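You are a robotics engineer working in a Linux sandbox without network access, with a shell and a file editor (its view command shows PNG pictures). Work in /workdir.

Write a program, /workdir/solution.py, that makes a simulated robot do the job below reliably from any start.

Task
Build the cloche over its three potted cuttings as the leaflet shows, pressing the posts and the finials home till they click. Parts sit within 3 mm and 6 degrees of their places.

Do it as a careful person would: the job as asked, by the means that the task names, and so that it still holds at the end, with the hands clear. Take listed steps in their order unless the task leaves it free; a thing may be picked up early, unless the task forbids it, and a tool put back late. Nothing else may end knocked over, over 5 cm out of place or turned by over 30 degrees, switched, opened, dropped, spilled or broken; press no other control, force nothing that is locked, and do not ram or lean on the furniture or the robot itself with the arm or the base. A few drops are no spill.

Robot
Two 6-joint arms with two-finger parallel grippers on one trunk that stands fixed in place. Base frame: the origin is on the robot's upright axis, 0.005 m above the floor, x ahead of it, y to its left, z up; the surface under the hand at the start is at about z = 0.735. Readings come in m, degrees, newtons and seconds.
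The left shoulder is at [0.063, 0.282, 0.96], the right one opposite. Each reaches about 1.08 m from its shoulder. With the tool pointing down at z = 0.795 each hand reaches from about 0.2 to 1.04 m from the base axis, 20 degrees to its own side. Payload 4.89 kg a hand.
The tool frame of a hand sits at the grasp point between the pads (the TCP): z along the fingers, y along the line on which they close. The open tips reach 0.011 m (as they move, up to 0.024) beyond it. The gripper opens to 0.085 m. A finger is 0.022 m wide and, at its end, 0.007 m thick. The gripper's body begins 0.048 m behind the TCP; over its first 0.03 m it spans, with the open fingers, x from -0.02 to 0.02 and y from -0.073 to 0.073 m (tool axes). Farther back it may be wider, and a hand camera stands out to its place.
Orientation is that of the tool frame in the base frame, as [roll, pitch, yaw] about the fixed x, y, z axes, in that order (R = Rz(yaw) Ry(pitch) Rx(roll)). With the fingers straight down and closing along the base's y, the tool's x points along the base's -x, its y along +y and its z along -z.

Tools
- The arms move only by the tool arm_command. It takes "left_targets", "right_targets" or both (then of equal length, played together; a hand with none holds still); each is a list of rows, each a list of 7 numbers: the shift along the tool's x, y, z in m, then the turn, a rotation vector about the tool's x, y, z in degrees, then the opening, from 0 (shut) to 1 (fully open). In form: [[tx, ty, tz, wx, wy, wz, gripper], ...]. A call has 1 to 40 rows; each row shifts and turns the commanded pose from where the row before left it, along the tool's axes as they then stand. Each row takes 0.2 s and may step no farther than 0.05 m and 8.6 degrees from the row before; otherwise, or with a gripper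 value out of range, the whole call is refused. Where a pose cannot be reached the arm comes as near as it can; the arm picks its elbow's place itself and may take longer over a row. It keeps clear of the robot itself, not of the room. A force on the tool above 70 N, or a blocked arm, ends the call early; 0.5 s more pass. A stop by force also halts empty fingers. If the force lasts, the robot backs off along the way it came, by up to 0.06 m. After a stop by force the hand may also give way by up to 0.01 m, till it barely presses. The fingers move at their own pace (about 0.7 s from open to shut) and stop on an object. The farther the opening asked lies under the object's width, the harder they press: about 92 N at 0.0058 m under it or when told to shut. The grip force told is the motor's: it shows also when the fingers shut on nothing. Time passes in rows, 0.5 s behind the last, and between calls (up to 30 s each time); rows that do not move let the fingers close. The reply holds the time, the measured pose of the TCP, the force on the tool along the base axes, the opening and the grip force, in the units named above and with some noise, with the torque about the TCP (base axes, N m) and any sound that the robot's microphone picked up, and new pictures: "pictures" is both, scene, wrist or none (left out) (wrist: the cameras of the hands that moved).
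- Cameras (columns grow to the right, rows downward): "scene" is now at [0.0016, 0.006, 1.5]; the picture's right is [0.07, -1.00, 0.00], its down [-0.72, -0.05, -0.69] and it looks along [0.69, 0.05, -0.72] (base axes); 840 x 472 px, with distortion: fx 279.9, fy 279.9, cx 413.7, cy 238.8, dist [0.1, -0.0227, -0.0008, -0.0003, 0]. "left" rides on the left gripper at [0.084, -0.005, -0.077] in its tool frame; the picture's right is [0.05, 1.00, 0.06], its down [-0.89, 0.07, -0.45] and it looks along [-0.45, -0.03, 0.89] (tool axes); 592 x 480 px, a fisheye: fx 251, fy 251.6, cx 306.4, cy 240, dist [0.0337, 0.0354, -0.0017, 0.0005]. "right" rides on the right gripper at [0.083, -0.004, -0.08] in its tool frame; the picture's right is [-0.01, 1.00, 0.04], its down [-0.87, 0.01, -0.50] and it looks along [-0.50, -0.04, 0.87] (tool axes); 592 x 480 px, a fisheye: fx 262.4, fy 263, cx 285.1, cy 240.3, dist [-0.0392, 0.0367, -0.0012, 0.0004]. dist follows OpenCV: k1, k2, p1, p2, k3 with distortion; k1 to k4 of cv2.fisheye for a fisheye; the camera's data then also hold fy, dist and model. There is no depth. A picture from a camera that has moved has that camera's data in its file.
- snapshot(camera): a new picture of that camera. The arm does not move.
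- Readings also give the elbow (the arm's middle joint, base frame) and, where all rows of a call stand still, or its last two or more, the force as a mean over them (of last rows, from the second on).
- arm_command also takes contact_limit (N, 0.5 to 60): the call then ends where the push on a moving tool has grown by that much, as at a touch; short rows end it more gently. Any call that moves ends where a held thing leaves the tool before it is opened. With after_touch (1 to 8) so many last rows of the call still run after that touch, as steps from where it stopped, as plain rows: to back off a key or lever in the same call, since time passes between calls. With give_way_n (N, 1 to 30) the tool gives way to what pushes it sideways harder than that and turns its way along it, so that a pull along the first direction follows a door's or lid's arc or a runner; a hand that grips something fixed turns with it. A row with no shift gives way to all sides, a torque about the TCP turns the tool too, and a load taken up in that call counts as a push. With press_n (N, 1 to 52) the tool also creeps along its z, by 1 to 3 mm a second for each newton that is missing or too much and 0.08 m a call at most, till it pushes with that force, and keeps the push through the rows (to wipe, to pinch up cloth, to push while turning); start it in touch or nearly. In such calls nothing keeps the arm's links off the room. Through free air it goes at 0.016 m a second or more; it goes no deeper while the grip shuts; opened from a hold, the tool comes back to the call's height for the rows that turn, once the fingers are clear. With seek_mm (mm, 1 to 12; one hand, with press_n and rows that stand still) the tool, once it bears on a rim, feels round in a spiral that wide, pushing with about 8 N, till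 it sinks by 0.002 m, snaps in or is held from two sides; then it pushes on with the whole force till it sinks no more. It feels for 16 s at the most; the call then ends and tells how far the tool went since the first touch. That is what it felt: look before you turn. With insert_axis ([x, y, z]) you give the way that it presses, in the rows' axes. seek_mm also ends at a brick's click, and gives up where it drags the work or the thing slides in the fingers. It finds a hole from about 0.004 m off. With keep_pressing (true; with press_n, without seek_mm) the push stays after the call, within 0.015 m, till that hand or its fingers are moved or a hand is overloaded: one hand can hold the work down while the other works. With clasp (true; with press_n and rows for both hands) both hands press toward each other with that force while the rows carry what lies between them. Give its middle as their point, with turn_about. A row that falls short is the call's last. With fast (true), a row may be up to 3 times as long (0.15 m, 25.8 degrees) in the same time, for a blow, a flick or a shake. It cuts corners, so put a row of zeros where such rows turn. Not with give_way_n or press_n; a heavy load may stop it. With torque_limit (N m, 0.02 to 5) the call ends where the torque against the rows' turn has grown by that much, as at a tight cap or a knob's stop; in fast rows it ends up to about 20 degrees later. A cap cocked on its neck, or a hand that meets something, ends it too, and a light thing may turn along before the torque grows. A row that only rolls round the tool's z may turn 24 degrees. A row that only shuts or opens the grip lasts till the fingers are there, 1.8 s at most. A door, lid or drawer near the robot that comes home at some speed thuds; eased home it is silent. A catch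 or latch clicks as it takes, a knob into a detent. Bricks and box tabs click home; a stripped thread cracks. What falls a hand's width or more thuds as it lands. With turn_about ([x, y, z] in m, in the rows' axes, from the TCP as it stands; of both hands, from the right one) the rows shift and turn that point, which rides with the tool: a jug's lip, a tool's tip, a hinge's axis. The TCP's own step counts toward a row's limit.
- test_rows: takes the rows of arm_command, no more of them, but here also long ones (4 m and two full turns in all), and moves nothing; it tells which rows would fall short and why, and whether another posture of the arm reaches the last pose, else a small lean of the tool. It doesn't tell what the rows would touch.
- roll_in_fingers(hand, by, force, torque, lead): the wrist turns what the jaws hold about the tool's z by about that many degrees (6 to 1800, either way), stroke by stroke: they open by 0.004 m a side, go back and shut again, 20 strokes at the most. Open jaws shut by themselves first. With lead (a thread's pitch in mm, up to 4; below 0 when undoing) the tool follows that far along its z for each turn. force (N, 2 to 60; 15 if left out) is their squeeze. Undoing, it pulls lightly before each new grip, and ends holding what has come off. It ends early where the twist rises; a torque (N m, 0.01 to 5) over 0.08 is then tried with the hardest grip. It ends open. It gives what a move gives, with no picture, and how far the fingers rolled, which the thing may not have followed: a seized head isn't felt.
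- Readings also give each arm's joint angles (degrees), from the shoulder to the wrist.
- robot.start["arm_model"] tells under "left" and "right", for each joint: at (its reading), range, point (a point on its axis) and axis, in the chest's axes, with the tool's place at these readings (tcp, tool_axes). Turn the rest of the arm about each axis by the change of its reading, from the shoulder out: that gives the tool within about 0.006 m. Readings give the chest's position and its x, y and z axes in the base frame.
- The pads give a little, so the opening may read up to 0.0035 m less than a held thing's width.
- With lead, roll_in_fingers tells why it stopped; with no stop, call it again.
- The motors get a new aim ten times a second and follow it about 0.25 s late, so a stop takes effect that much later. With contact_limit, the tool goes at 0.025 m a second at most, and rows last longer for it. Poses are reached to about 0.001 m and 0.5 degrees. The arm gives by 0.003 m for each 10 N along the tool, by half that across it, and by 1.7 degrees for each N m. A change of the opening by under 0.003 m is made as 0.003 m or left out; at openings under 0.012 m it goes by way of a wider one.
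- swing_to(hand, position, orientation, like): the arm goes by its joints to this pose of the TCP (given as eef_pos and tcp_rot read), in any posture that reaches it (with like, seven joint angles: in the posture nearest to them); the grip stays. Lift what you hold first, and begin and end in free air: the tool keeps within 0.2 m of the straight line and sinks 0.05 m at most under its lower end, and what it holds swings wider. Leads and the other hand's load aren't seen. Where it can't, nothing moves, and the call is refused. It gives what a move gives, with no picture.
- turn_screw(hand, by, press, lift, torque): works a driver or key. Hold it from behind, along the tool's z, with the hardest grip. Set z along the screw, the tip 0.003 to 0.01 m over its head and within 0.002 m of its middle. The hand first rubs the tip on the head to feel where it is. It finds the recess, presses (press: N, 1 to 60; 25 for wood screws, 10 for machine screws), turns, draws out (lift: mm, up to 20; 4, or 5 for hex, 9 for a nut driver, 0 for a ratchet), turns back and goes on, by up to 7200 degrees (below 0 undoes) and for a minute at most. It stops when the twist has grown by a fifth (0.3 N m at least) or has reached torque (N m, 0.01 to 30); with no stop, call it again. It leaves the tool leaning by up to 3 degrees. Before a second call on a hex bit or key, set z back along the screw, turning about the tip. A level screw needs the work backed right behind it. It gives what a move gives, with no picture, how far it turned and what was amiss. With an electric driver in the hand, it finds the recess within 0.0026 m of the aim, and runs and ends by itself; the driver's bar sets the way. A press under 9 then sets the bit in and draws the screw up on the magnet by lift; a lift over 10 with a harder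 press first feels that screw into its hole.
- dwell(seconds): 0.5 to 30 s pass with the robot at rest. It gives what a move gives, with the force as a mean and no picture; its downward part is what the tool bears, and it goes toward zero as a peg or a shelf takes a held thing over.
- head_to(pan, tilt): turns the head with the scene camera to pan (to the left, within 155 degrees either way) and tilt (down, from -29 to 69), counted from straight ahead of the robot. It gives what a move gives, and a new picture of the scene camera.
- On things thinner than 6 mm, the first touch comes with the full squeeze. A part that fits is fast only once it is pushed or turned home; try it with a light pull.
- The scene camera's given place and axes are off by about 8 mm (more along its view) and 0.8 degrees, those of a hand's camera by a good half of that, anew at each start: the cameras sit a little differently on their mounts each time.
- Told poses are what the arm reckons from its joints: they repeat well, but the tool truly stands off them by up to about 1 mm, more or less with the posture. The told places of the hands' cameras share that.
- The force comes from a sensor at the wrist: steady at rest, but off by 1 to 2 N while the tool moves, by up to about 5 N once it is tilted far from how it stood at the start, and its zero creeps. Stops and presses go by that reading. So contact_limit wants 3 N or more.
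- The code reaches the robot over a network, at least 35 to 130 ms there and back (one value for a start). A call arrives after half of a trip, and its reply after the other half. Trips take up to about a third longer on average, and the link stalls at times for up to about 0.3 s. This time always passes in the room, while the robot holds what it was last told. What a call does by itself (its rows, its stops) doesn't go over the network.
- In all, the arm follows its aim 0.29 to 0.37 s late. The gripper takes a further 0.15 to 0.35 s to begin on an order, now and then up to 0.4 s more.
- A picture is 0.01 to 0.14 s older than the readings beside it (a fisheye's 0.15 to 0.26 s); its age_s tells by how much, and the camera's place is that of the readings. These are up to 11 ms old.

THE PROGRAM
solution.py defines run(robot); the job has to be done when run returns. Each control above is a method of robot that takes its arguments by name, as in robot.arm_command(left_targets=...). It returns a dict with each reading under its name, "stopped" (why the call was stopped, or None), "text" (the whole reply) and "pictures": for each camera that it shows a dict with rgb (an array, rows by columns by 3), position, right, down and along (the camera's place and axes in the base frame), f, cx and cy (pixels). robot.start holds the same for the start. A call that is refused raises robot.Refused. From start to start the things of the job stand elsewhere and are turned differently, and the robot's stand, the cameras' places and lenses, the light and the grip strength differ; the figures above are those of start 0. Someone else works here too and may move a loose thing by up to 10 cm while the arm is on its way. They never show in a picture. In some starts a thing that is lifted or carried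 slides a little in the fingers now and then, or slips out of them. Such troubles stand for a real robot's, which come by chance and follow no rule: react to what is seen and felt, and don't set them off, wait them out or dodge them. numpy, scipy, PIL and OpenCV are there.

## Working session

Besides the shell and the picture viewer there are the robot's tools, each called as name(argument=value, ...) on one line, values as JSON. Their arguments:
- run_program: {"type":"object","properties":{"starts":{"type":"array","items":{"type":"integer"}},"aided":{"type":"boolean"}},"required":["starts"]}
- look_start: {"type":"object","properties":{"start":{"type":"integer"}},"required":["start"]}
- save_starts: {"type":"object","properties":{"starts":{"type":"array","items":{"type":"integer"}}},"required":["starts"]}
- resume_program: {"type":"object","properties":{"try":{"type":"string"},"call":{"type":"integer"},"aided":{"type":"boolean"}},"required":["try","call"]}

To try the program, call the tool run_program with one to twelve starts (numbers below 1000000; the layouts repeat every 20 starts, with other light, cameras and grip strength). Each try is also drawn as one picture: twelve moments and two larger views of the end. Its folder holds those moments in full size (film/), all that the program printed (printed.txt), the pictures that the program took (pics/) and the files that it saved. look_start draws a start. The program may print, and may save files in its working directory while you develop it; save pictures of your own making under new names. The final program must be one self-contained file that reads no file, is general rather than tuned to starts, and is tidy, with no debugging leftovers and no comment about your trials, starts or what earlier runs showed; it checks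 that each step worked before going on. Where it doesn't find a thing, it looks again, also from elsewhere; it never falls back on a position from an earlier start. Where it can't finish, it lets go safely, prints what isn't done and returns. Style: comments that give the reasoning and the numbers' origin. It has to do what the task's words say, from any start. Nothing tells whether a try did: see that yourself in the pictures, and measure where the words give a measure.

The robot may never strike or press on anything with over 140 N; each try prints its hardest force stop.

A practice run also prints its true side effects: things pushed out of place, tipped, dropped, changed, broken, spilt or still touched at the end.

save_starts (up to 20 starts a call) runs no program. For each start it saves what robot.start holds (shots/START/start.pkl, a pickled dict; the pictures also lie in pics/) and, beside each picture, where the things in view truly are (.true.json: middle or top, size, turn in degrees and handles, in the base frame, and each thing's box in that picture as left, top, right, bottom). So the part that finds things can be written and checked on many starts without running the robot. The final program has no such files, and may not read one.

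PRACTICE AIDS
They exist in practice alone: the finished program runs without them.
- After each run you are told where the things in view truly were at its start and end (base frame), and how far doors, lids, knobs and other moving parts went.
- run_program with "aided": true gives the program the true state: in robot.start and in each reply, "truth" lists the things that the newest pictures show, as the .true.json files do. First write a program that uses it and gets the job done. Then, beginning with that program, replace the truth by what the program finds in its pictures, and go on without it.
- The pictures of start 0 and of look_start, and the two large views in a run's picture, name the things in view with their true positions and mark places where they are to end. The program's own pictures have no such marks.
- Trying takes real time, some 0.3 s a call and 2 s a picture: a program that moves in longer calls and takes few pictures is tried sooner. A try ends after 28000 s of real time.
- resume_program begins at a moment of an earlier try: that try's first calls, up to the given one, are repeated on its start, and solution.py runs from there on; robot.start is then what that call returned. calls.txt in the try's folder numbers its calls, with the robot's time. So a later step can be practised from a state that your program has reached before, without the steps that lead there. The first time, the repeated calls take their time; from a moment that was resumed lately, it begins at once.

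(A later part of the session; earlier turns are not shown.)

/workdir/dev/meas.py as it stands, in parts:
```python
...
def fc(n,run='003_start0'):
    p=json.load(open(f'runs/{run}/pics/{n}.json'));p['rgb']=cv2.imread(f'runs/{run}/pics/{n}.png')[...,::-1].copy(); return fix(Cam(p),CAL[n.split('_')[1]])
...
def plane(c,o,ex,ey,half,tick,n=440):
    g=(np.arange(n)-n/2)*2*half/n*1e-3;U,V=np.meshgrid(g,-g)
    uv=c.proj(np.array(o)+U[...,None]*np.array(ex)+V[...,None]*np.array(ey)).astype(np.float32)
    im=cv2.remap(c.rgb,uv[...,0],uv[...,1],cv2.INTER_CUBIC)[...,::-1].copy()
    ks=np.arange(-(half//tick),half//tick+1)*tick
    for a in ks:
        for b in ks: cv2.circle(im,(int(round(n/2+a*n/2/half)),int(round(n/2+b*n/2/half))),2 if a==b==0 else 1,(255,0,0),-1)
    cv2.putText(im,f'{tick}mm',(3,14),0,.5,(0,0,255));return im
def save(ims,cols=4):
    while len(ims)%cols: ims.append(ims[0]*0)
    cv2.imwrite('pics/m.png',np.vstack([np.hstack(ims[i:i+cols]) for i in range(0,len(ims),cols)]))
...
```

```bash
cd /workdir; mkdir -p src; cat > src/a_motion.py <<'E'
import itertools

import cv2
import numpy as np
from numpy.linalg import inv, norm
from scipy.optimize import least_squares
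from scipy.spatial import ConvexHull
from scipy.spatial.transform import Rotation

MM = 0.001
UP = np.array([0.0, 0.0, 1.0])


class Setback(Exception):
    """A step did not work out, but may be tried again."""


class GiveUp(Exception):
    """The job cannot be carried on."""


# ---------------------------------------------------------------------------
# Poses: 4 x 4 matrices, in metres and degrees
# ---------------------------------------------------------------------------

def unit(v):
    return v / (norm(v, axis=-1, keepdims=True) + 1e-12)


def make_pose(place=(0, 0, 0), axes=np.eye(3)):
    pose = np.eye(4)
    pose[:3, :3], pose[:3, 3] = axes, place
    return pose


def shift(x=0.0, y=0.0, z=0.0):
    return make_pose((x, y, z))


def turn(x=0.0, y=0.0, z=0.0):
    """The turn with this rotation vector."""
    return make_pose(axes=cv2.Rodrigues(np.radians([x, y, z]))[0])


def turn_vector(pose):
    return Rotation.from_matrix(pose[:3, :3]).as_rotvec(degrees=True)


def apply(pose, points):
    return np.asarray(points) @ pose[:3, :3].T + pose[:3, 3]


def bearing(v):
    return np.degrees(np.arctan2(v[1], v[0]))


def angle_between(a, b):
    return np.degrees(np.arctan2(norm(np.cross(a, b)), np.dot(a, b)))


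def distance(a, b):
    return norm(a[:3, 3] - b[:3, 3])


FINGERS_DOWN = turn(y=180)


def tool_axes(yaw=0.0, lean=0.0):
    """Fingers down and the camera behind them; a lean points the fingers ahead."""
    return turn(z=yaw) @ turn(y=-lean) @ FINGERS_DOWN


# ---------------------------------------------------------------------------
# The arms
# ---------------------------------------------------------------------------

FULL_OPENING = 0.085
MAX_STRETCH = 0.803     # shoulder to wrist; the links add up to 0.817, the arm stops 10 mm short
MAX_ROLL = 170          # the last joint's range is 175 degrees either way
ROW_STEP, ROW_TURN, MAX_ROWS = 0.045, 8.2, 40      # just inside the limits of arm_command
GIVE_ALONG, GIVE_ACROSS = 0.3 * MM, 0.15 * MM      # how far the arm gives for each newton
TOUCH = 4.0             # N; the force reading is off by up to 2 N while the tool moves


def tip_reach(opening):
    """How far the fingertips stand beyond the TCP: 24 mm shut, 11 mm open, on an arc."""
    return 0.024 - 0.013 * (opening / FULL_OPENING) ** 2.8


class Hand:
    """One arm with its gripper: its readings, what it can reach, and its moves."""

    def __init__(self, robot, side):
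        self.robot, self.side = robot, side
        self.sign = 1 if side == "left" else -1
        model = robot.start["arm_model"][side]
        self.shoulder = np.add(robot.start["chest position"], model["point"][0])
        self.mount = np.zeros(6)        # correction of the camera's told place, see View
        self.sounds = []
        self.read(robot.start)
        self.opening = min(self.width, FULL_OPENING)

    def read(self, reply):
        axes = Rotation.from_euler("xyz", reply[self.side + "_tcp_rot"], degrees=True)
        self.pose = make_pose(reply[self.side + "_eef_pos"], axes.as_matrix())
        self.width = reply[self.side + "_width"]
        self.force = np.array(reply.get(self.side + "_mean force",
                                        reply[self.side + "_wrist_force"]))
        self.torque = np.array(reply[self.side + "_torque"])
        if reply.get("heard"):
            self.sounds.append(str(reply["heard"]))

    def wrist(self, place, along):
        """The wrist's two joint centres and two axes, for a TCP and a finger direction.

        From arm_model: the last two axes cross 0.242 m behind the TCP and 0.134 m
        beside the arm's plane, and the axis before them lies 0.1 m farther back.
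        """
        outer = place - 0.242 * along
        out = outer - self.shoulder
        swing = np.arctan2(out[1], out[0]) + self.sign * np.arcsin(min(1, 0.134 / norm(out[:2])))
        across = np.array([-np.sin(swing), np.cos(swing), 0.0])
        link = unit(np.cross(along, across))
        return outer, outer - 0.1 * link, across, link

    def posture(self, pose):
        """The arm's stretch, the wrist's sideways bend and its roll at this pose."""
        _, inner, across, link = self.wrist(pose[:3, 3], pose[:3, 2])
        roll = bearing([-pose[:3, 0] @ link, pose[:3, 1] @ link])
        return norm(inner - self.shoulder), angle_between(pose[:3, 2], across) - 90, roll

    def drawn_in(self, pose, stretch=MAX_STRETCH):
        """This pose, moved level towards the shoulder till it is within reach."""
        for _ in range(4):
            excess = self.posture(pose)[0] - stretch
            if excess <= 0:
                break
            pose = shift(*(excess * unit(self.shoulder[:2] - pose[:2, 3]))) @ pose
        return pose

    def spheres(self, pose, opening):
        """Centres and radii of balls that fill the fingers, the body, the camera and the wrist."""
        half, tip = opening / 2, tip_reach(opening)
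        balls = [(0, 0, z, 0.04) for z in np.arange(-0.11, -0.25, -0.03)]
        balls += [(0, 0, -0.07, 0.022), (0.06, 0, -0.11, 0.02)]
        for s in (-1, 1):
            balls += [(x, s * (half + 0.005), tip - z, 0.005)
                      for x in (-0.007, 0, 0.007) for z in (0.005, 0.014, 0.023, 0.032)]
            balls += [(0, s * (half + 0.007), tip - 0.046, 0.014),
                      (0, s * (half + 0.018), tip - 0.06, 0.015),
                      (0, s * (half / 2 + 0.03), -0.062, 0.02),
                      (0, s * 0.05, -0.08, 0.021), (0.09, s * 0.01, -0.09, 0.023)]
        balls = np.array(balls)
        outer, inner, across, _ = self.wrist(pose[:3, 3], pose[:3, 2])
        links = [outer, (outer + inner) / 2] + [inner + self.sign * d * across
                                                for d in (0, 0.065, 0.13)]
        return (np.vstack([apply(pose, balls[:, :3]), links]),
                np.r_[balls[:, 3], np.full(len(links), 0.06)])

    def line(self, start, end, step):
        """Poses along a straight line; the wrist rolls the way that keeps it within its range."""
        rolls = self.posture(start)[2], self.posture(end)[2]
        count = max(1, int(np.ceil(distance(start, end) / step)))
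        while True:
            poses = [start]
            for t in np.arange(1, count) / count:
                mixed = (1 - t) * start + t * end
                place, along = mixed[:3, 3], unit(mixed[:3, 2])
                link = self.wrist(place, along)[3]
                axes = np.column_stack([-link, np.cross(link, along), along])
                poses.append(make_pose(place, axes) @ turn(z=(1 - t) * rolls[0] + t * rolls[1]))
            poses.append(end)
            worst = max(norm(turn_vector(inv(a) @ b)) for a, b in zip(poses, poses[1:]))
            if worst <= ROW_TURN:
                return poses[1:]
            count = max(count + 1, int(count * worst / ROW_TURN))

    def play(self, poses, **options):
        """Runs through these poses, a row each; returns why it was stopped, or None.

        Rows are steps, so the arm keeps whatever lies between its aim and its measured pose.
        """
        steps = [inv(a) @ b for a, b in zip([self.pose] + poses, poses)]
        rows = [np.r_[s[:3, 3], turn_vector(s), self.opening / FULL_OPENING].tolist()
                for s in steps]
        for first in range(0, len(rows), MAX_ROWS):
            targets = {self.side + "_targets": rows[first:first + MAX_ROWS]}
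            reply = self.robot.arm_command(**targets, **options)
            self.read(reply)
            if reply["stopped"]:
                return reply["stopped"]
        return None

    def move(self, *corners, step=ROW_STEP, rest=0, **options):
        """Straight moves through these poses, with a still row at each corner to keep it sharp."""
        poses = [self.pose]
        for corner in corners:
            poses += self.line(poses[-1], corner, step) + [corner]
        return self.play(poses[1:-1] + [poses[-1]] * rest, **options)

    def settle(self, pose, within=0.5 * MM):
        """Corrects what the joints' play has left over."""
        for _ in range(4):
            error = inv(self.pose) @ pose
            if norm(error[:3, 3]) < within and norm(turn_vector(error)) < 0.5 * within / MM:
                break
            self.move(pose)

    def feel(self, pose, step, limit=TOUCH):
        """Moves towards this pose till the tool touches something; tells whether it did."""
        return self.move(pose, step=step, contact_limit=limit) is not None

    def set_opening(self, opening):
        self.opening = float(np.clip(opening, 0, FULL_OPENING))
        self.play([self.pose])

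    def rest(self):
        """Stands still for a moment, which gives a steady force reading."""
        self.read(self.robot.dwell(seconds=0.5))
E
cat > dev/e5.py <<'E'
import pickle
def run(robot):
    L=Hand(robot,'left');R=Hand(robot,'right')
    def err(h,T): e=inv(T)@h.pose; return np.round(np.r_[e[:3,3]*1e3,turn_vector(e)],2)
    np.set_printoptions(suppress=True,linewidth=200)
    # gripper portraits
    L.opening=.05;L.move(shift(.6,.15,1.05)@tool_axes(0))
    R.move(shift(.6,0.03,1.19)@tool_axes(90,63),rest=2);print(L.pose,R.posture(R.pose));robot.snapshot(camera='right')
    L.move(shift(.6,.17,1.05)@tool_axes(-90),rest=2);print(L.pose);robot.snapshot(camera='right')
    L.set_opening(.02);robot.snapshot(camera='right')
    R.move(shift(.4,-.36,1.08)@tool_axes(0))
    for P,yaw in (((.75,.05,.95),-74),((.6,.1,.96),30),((.78,0,.95),110)):
        T=shift(*P)@tool_axes(yaw)
        L.move(shift(z=.06)@T,shift(z=.02)@T);print('arr',err(L,shift(z=.02)@T),L.posture(L.pose))
        for h in (12,8,5,3,1.5,0): L.move(shift(z=h*MM)@T);print(h,err(L,shift(z=h*MM)@T))
        for h in (-3,-6): L.move(shift(z=-.003)@L.pose);print('open',err(L,shift(z=h*MM)@T))
    for ax in range(2):
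        T=L.pose.copy();o=[]
        for d in [.3]*6+[-.3]*9:
            v=np.zeros(3);v[ax]=d*MM;L.move(shift(*v)@L.pose);o.append((L.pose-T)[:3,3]*1e3)
        print(np.round(o,1).T)
E
cat src/a_motion.py dev/e5.py > solution.py
```

```text
(no output)
```

run_program(starts=[0], aided=true)

```text
start 0: the program ran to its end; ended at 73 s after 65 calls; force stops 0; side effects: none; picture: runs/008_start0/film.png
truly, at the start (base frame, m): cloche base middle [0.727, 0.09, 0.747], turned -74.0 degrees; potted coleus cutting middle [0.866, 0.036, 0.776], turned -39.0 degrees; potted coleus cutting middle [0.569, 0.085, 0.776], turned -111.0 degrees; potted coleus cutting middle [0.865, -0.049, 0.776], turned -126.0 degrees; short acrylic pane middle [0.693, 0.383, 0.793], turned 55.0 degrees; short acrylic pane middle [0.72, 0.364, 0.793], turned 55.0 degrees; long acrylic pane middle [0.748, 0.345, 0.793], turned 55.0 degrees; long acrylic pane middle [0.775, 0.326, 0.793], turned 55.0 degrees; cloche top frame middle [0.685, -0.192, 0.742], turned -68.0 degrees; cloche roof middle [0.952, -0.165, 0.773], turned -172.0 degrees; grooved post middle [0.602, 0.443, 0.806], turned 163.0 degrees; grooved post middle [0.596, 0.396, 0.806], turned 167.0 degrees; grooved post middle [0.589, 0.35, 0.806], turned -126.0 degrees; grooved post middle [0.582, 0.304, 0.806], turned 105.0 degrees; brass finial middle [0.557, -0.197, 0.742], turned -154.0 degrees; brass finial middle [0.777, -0.431, 0.742], turned -10.0 degrees
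truly, at the end (base frame, m): cloche base middle [0.727, 0.09, 0.747], turned -74.0 degrees; potted coleus cutting middle [0.866, 0.036, 0.776], turned -39.0 degrees; potted coleus cutting middle [0.569, 0.085, 0.776], turned -111.0 degrees; potted coleus cutting middle [0.865, -0.049, 0.776], turned -126.0 degrees; short acrylic pane middle [0.693, 0.383, 0.793], turned 55.0 degrees; short acrylic pane middle [0.72, 0.364, 0.793], turned 55.0 degrees; long acrylic pane middle [0.748, 0.345, 0.793], turned 55.0 degrees; long acrylic pane middle [0.775, 0.326, 0.793], turned 55.0 degrees; cloche top frame middle [0.685, -0.192, 0.742], turned -68.0 degrees; cloche roof middle [0.952, -0.165, 0.773], turned -172.0 degrees; grooved post middle [0.602, 0.443, 0.806], turned 163.0 degrees; grooved post middle [0.596, 0.396, 0.806], turned 167.0 degrees; grooved post middle [0.589, 0.35, 0.806], turned -126.0 degrees; grooved post middle [0.582, 0.304, 0.806], turned 105.0 degrees; brass finial middle [0.557, -0.197, 0.742], turned -154.0 degrees; brass finial middle [0.777, -0.431, 0.742], turned -10.0 degrees
[[-0.99999848  0.00000305 -0.00174533  0.5994    ]
 [ 0.          0.99999848  0.00174533  0.1498    ]
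 [ 0.00174533  0.00174533 -0.99999695  1.0493    ]
 [ 0.          0.          0.          1.        ]] (np.float64(0.5851172478698057), np.float64(-61.218265490055046), np.float64(-68.57098227176863))
[[ 0.00349063  0.99999241  0.00173313  0.6001    ]
 [ 0.99998782 -0.00348455 -0.00349672  0.1694    ]
 [-0.00349065  0.00174532 -0.99999238  1.0508    ]
 [ 0.          0.          0.          1.        ]]
arr [ 1.14  0.74  0.5   0.1  -0.   -0.2 ] (np.float64(0.7292836673668807), np.float64(0.05652035274528089), np.float64(55.58360131453345))
12 [ 0.1   0.76 -0.8  -0.    0.   -0.2 ]
8 [-0.45 -0.96  0.3   0.    0.    0.4 ]
5 [ 0.11  0.34 -0.4   0.    0.   -0.2 ]
3 [ 0.18  0.47  0.6   0.    0.   -0.2 ]
1.5 [0.1  0.76 0.1  0.   0.   0.4 ]
0 [ 0.26 -0.55 -0.4  -0.    0.   -0.2 ]
open [ 0.23 -0.45 -0.4   0.    0.   -0.1 ]
open [ 0.14 -0.48 -0.5   0.    0.   -0.1 ]
arr [ 0.8  -0.58  0.8   0.1  -0.2   0.1 ] (np.float64(0.5903335050455019), np.float64(-0.08292678864624747), np.float64(-48.33351322235479))
12 [ 0.06  0.5  -0.5   0.   -0.1   0.1 ]
8 [-0.52 -1.11  0.2  -0.   -0.1  -0.4 ]
5 [ 0.27  0.73  0.4  -0.2   0.4   0.1 ]
3 [ 0.01  0.58 -0.4   0.   -0.1   0.1 ]
1.5 [-0.48 -0.97  0.3   0.   -0.1   0.1 ]
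0 [ 0.11  0.41 -0.2   0.   -0.1   0.1 ]
open [ 0.23  0.6  -0.2   0.   -0.1   0.1 ]
open [ 0.15  0.55 -0.3   0.   -0.1   0.1 ]
arr [-0.32  0.31 -0.4  -0.3   0.1   0.  ] (np.float64(0.7771037802916073), np.float64(0.27204003467214477), np.float64(-130.9112206424512))
12 [-0.19 -1.24  0.4   0.4  -0.1   0.  ]
8 [ 0.25  0.2  -0.4  -0.2   0.2   0.  ]
5 [-0.48  0.15  0.1  -0.1  -0.2  -0.  ]
3 [ 0.85  0.31  0.2  -0.1  -0.2  -0.  ]
1.5 [-0.51  0.24 -0.4   0.3   0.4  -0.  ]
0 [-0.09 -0.35  0.2  -0.1  -0.2  -0.  ]
open [-0.31 -0.32  0.4  -0.1  -0.2  -0.  ]
open [-0.34 -0.23  0.6  -0.1  -0.2  -0.  ]
[[ 0.1  1.1  0.9  0.9  1.8  1.8  1.8  1.8  0.7  0.7  0.7 -0.3 -0.3 -0.3 -1.1]
 [ 0.  -0.2 -0.3 -0.3 -0.1 -0.1 -0.1 -0.1 -0.4 -0.4 -0.4 -0.1 -0.1 -0.1 -0.3]
 [ 0.1  0.1  0.3  0.3  0.   0.2  0.2  0.2  0.6  0.5  0.5  0.4  0.3  0.3  0.5]]
[[ 0.1  0.1 -0.3 -0.3 -0.3 -0.1 -0.1  0.   0.   0.  -0.2 -0.2 -0.2  0.   0. ]
 [ 0.   0.   1.   1.   1.   2.2  2.1  0.9  0.9  0.9 -0.1 -0.1 -0.1 -1.1 -1. ]
 [ 0.1  0.  -0.2 -0.2 -0.2 -0.2 -0.1 -0.2 -0.3 -0.2 -0.1 -0.2 -0.1  0.   0. ]]
```

```bash
cd /workdir; cat > dev/e5.py <<'E'
import pickle
def run(robot):
    L=Hand(robot,'left')
    def err(h,T): e=inv(T)@h.pose; return np.round(np.r_[e[:3,3]*1e3,turn_vector(e)],2)
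    np.set_printoptions(suppress=True,linewidth=250)
    cmd=[L.pose.copy()]
    def go(*Ts,rest=0,**k):
        L.pose=cmd[0];L.move(*Ts,rest=rest,**k);cmd[0]=Ts[-1]
    def play(Ts):
        L.pose=cmd[0];L.play(Ts);cmd[0]=Ts[-1]
    T=shift(.75,.05,.95)@tool_axes(0);go(T);print(err(L,T))
    S=shift(*L.shoulder)
    seq=np.cumsum([1]*12+[-1]*12+[5,-5,8,-8,12,-12,20,-20])
    o=[]
    for a in seq*.016: go(S@turn(z=a)@inv(S)@T);o.append(bearing(L.pose[:3,3]-L.shoulder)-bearing(T[:3,3]-L.shoulder))
    print(seq);print(np.round(np.array(o)/.016,1))
    o=[]
    for a in seq*.1: go(T@turn(z=a));o.append(err(L,T)[5])
    print(np.round(np.array(o)/.1,1))
    rng=np.random.default_rng(0)
    for name,D in (('up5',shift(z=.005)),('up20',shift(z=.02)),('diag',shift(.003,.005,.006)),('diagrot',None)):
        o=[]
        for i in range(8):
            G=shift(*rng.normal(0,.001,3))@T@turn(*rng.normal(0,.3,3))
            A=D@G if D is not None else shift(.003,.005,.006)@G@turn(-2,2,2.5)
            play([A,A,G]);o.append(err(L,G))
        print(name,np.mean(o,0).round(2),np.std(o,0).round(2))
    o=[]
    for i in range(6): L.rest();o.append(err(L,G))
    print(np.array(o).T)
E
cat src/a_motion.py dev/e5.py > solution.py; cat > dev/m2.py <<'E'
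import sys;sys.path.insert(0,'dev')
from meas import *
import glob,os
F=sorted(os.path.basename(f)[:-4] for f in glob.glob('runs/008_start0/pics/*right.png'))[1:]
save([plane(fc(f,'008_start0'),[.6,y,1.05+.08],[1,0,0],[0,0,1],130,20,520) for f,y in zip(F,(.15,.17,.17))],3)
E
python3 dev/m2.py
```

```text
(no output)
```

run_program(starts=[0], aided=true)

```text
start 0: the program ran to its end; ended at 108 s after 103 calls; force stops 0; side effects: none; picture: runs/009_start0/film.png
truly, at the start (base frame, m): cloche base middle [0.727, 0.09, 0.747], turned -74.0 degrees; potted coleus cutting middle [0.866, 0.036, 0.776], turned -39.0 degrees; potted coleus cutting middle [0.569, 0.085, 0.776], turned -111.0 degrees; potted coleus cutting middle [0.865, -0.049, 0.776], turned -126.0 degrees; short acrylic pane middle [0.693, 0.383, 0.793], turned 55.0 degrees; short acrylic pane middle [0.72, 0.364, 0.793], turned 55.0 degrees; long acrylic pane middle [0.748, 0.345, 0.793], turned 55.0 degrees; long acrylic pane middle [0.775, 0.326, 0.793], turned 55.0 degrees; cloche top frame middle [0.685, -0.192, 0.742], turned -68.0 degrees; cloche roof middle [0.952, -0.165, 0.773], turned -172.0 degrees; grooved post middle [0.602, 0.443, 0.806], turned 163.0 degrees; grooved post middle [0.596, 0.396, 0.806], turned 167.0 degrees; grooved post middle [0.589, 0.35, 0.806], turned -126.0 degrees; grooved post middle [0.582, 0.304, 0.806], turned 105.0 degrees; brass finial middle [0.557, -0.197, 0.742], turned -154.0 degrees; brass finial middle [0.777, -0.431, 0.742], turned -10.0 degrees
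truly, at the end (base frame, m): cloche base middle [0.727, 0.09, 0.747], turned -74.0 degrees; potted coleus cutting middle [0.866, 0.036, 0.776], turned -39.0 degrees; potted coleus cutting middle [0.569, 0.085, 0.776], turned -111.0 degrees; potted coleus cutting middle [0.865, -0.049, 0.776], turned -126.0 degrees; short acrylic pane middle [0.693, 0.383, 0.793], turned 55.0 degrees; short acrylic pane middle [0.72, 0.364, 0.793], turned 55.0 degrees; long acrylic pane middle [0.748, 0.345, 0.793], turned 55.0 degrees; long acrylic pane middle [0.775, 0.326, 0.793], turned 55.0 degrees; cloche top frame middle [0.685, -0.192, 0.742], turned -68.0 degrees; cloche roof middle [0.952, -0.165, 0.773], turned -172.0 degrees; grooved post middle [0.602, 0.443, 0.806], turned 163.0 degrees; grooved post middle [0.596, 0.396, 0.806], turned 167.0 degrees; grooved post middle [0.589, 0.35, 0.806], turned -126.0 degrees; grooved post middle [0.582, 0.304, 0.806], turned 105.0 degrees; brass finial middle [0.557, -0.197, 0.742], turned -154.0 degrees; brass finial middle [0.777, -0.431, 0.742], turned -10.0 degrees
[-0.2 -0.6  0.7 -0.1  0.1  0. ]
[ 1  2  3  4  5  6  7  8  9 10 11 12 11 10  9  8  7  6  5  4  3  2  1  0  5  0  8  0 12  0 20  0]
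[-2.4  1.6  1.6  4.5  4.1  4.5  4.5  8.8  8.2  8.6  8.2  8.6  8.2  8.6  8.2  8.6  8.2  8.6  4.1  4.1  4.1  4.1 -2.  -0.4  4.  -0.4  7.8 -1.8 11.5  1.3 19.2 -2.2]
[ 0.  0.  4.  5.  5.  5.  5.  5. 10. 10. 10. 10. 10. 10. 10. 10. 10.  5.  5.  5.  5.  5.  0.  0.  5. -0.  9. -1. 13.  2. 19.  2.]
up5 [-0.1  -0.05  0.03  0.02  0.08  0.13] [0.32 0.36 0.32 0.16 0.1  0.08]
up20 [ 0.1   0.16 -0.29 -0.04 -0.05 -0.05] [0.15 0.22 0.15 0.14 0.13 0.12]
diag [ 0.24  0.23  0.   -0.02 -0.04 -0.02] [0.29 0.12 0.31 0.11 0.11 0.14]
diagrot [ 0.07  0.28 -0.17 -0.04  0.04  0.01] [0.21 0.27 0.29 0.09 0.03 0.1 ]
[[ 0.02  0.02  0.02  0.02  0.02  0.02]
 [ 0.91  0.91  0.91  0.91  0.91  0.91]
 [ 0.25  0.35  0.35  0.35  0.35  0.35]
 [ 0.04  0.04  0.04  0.04  0.04  0.04]
 [-0.02 -0.02 -0.02 -0.02 -0.02 -0.02]
 [ 0.09  0.09  0.09  0.09  0.09  0.09]]
```

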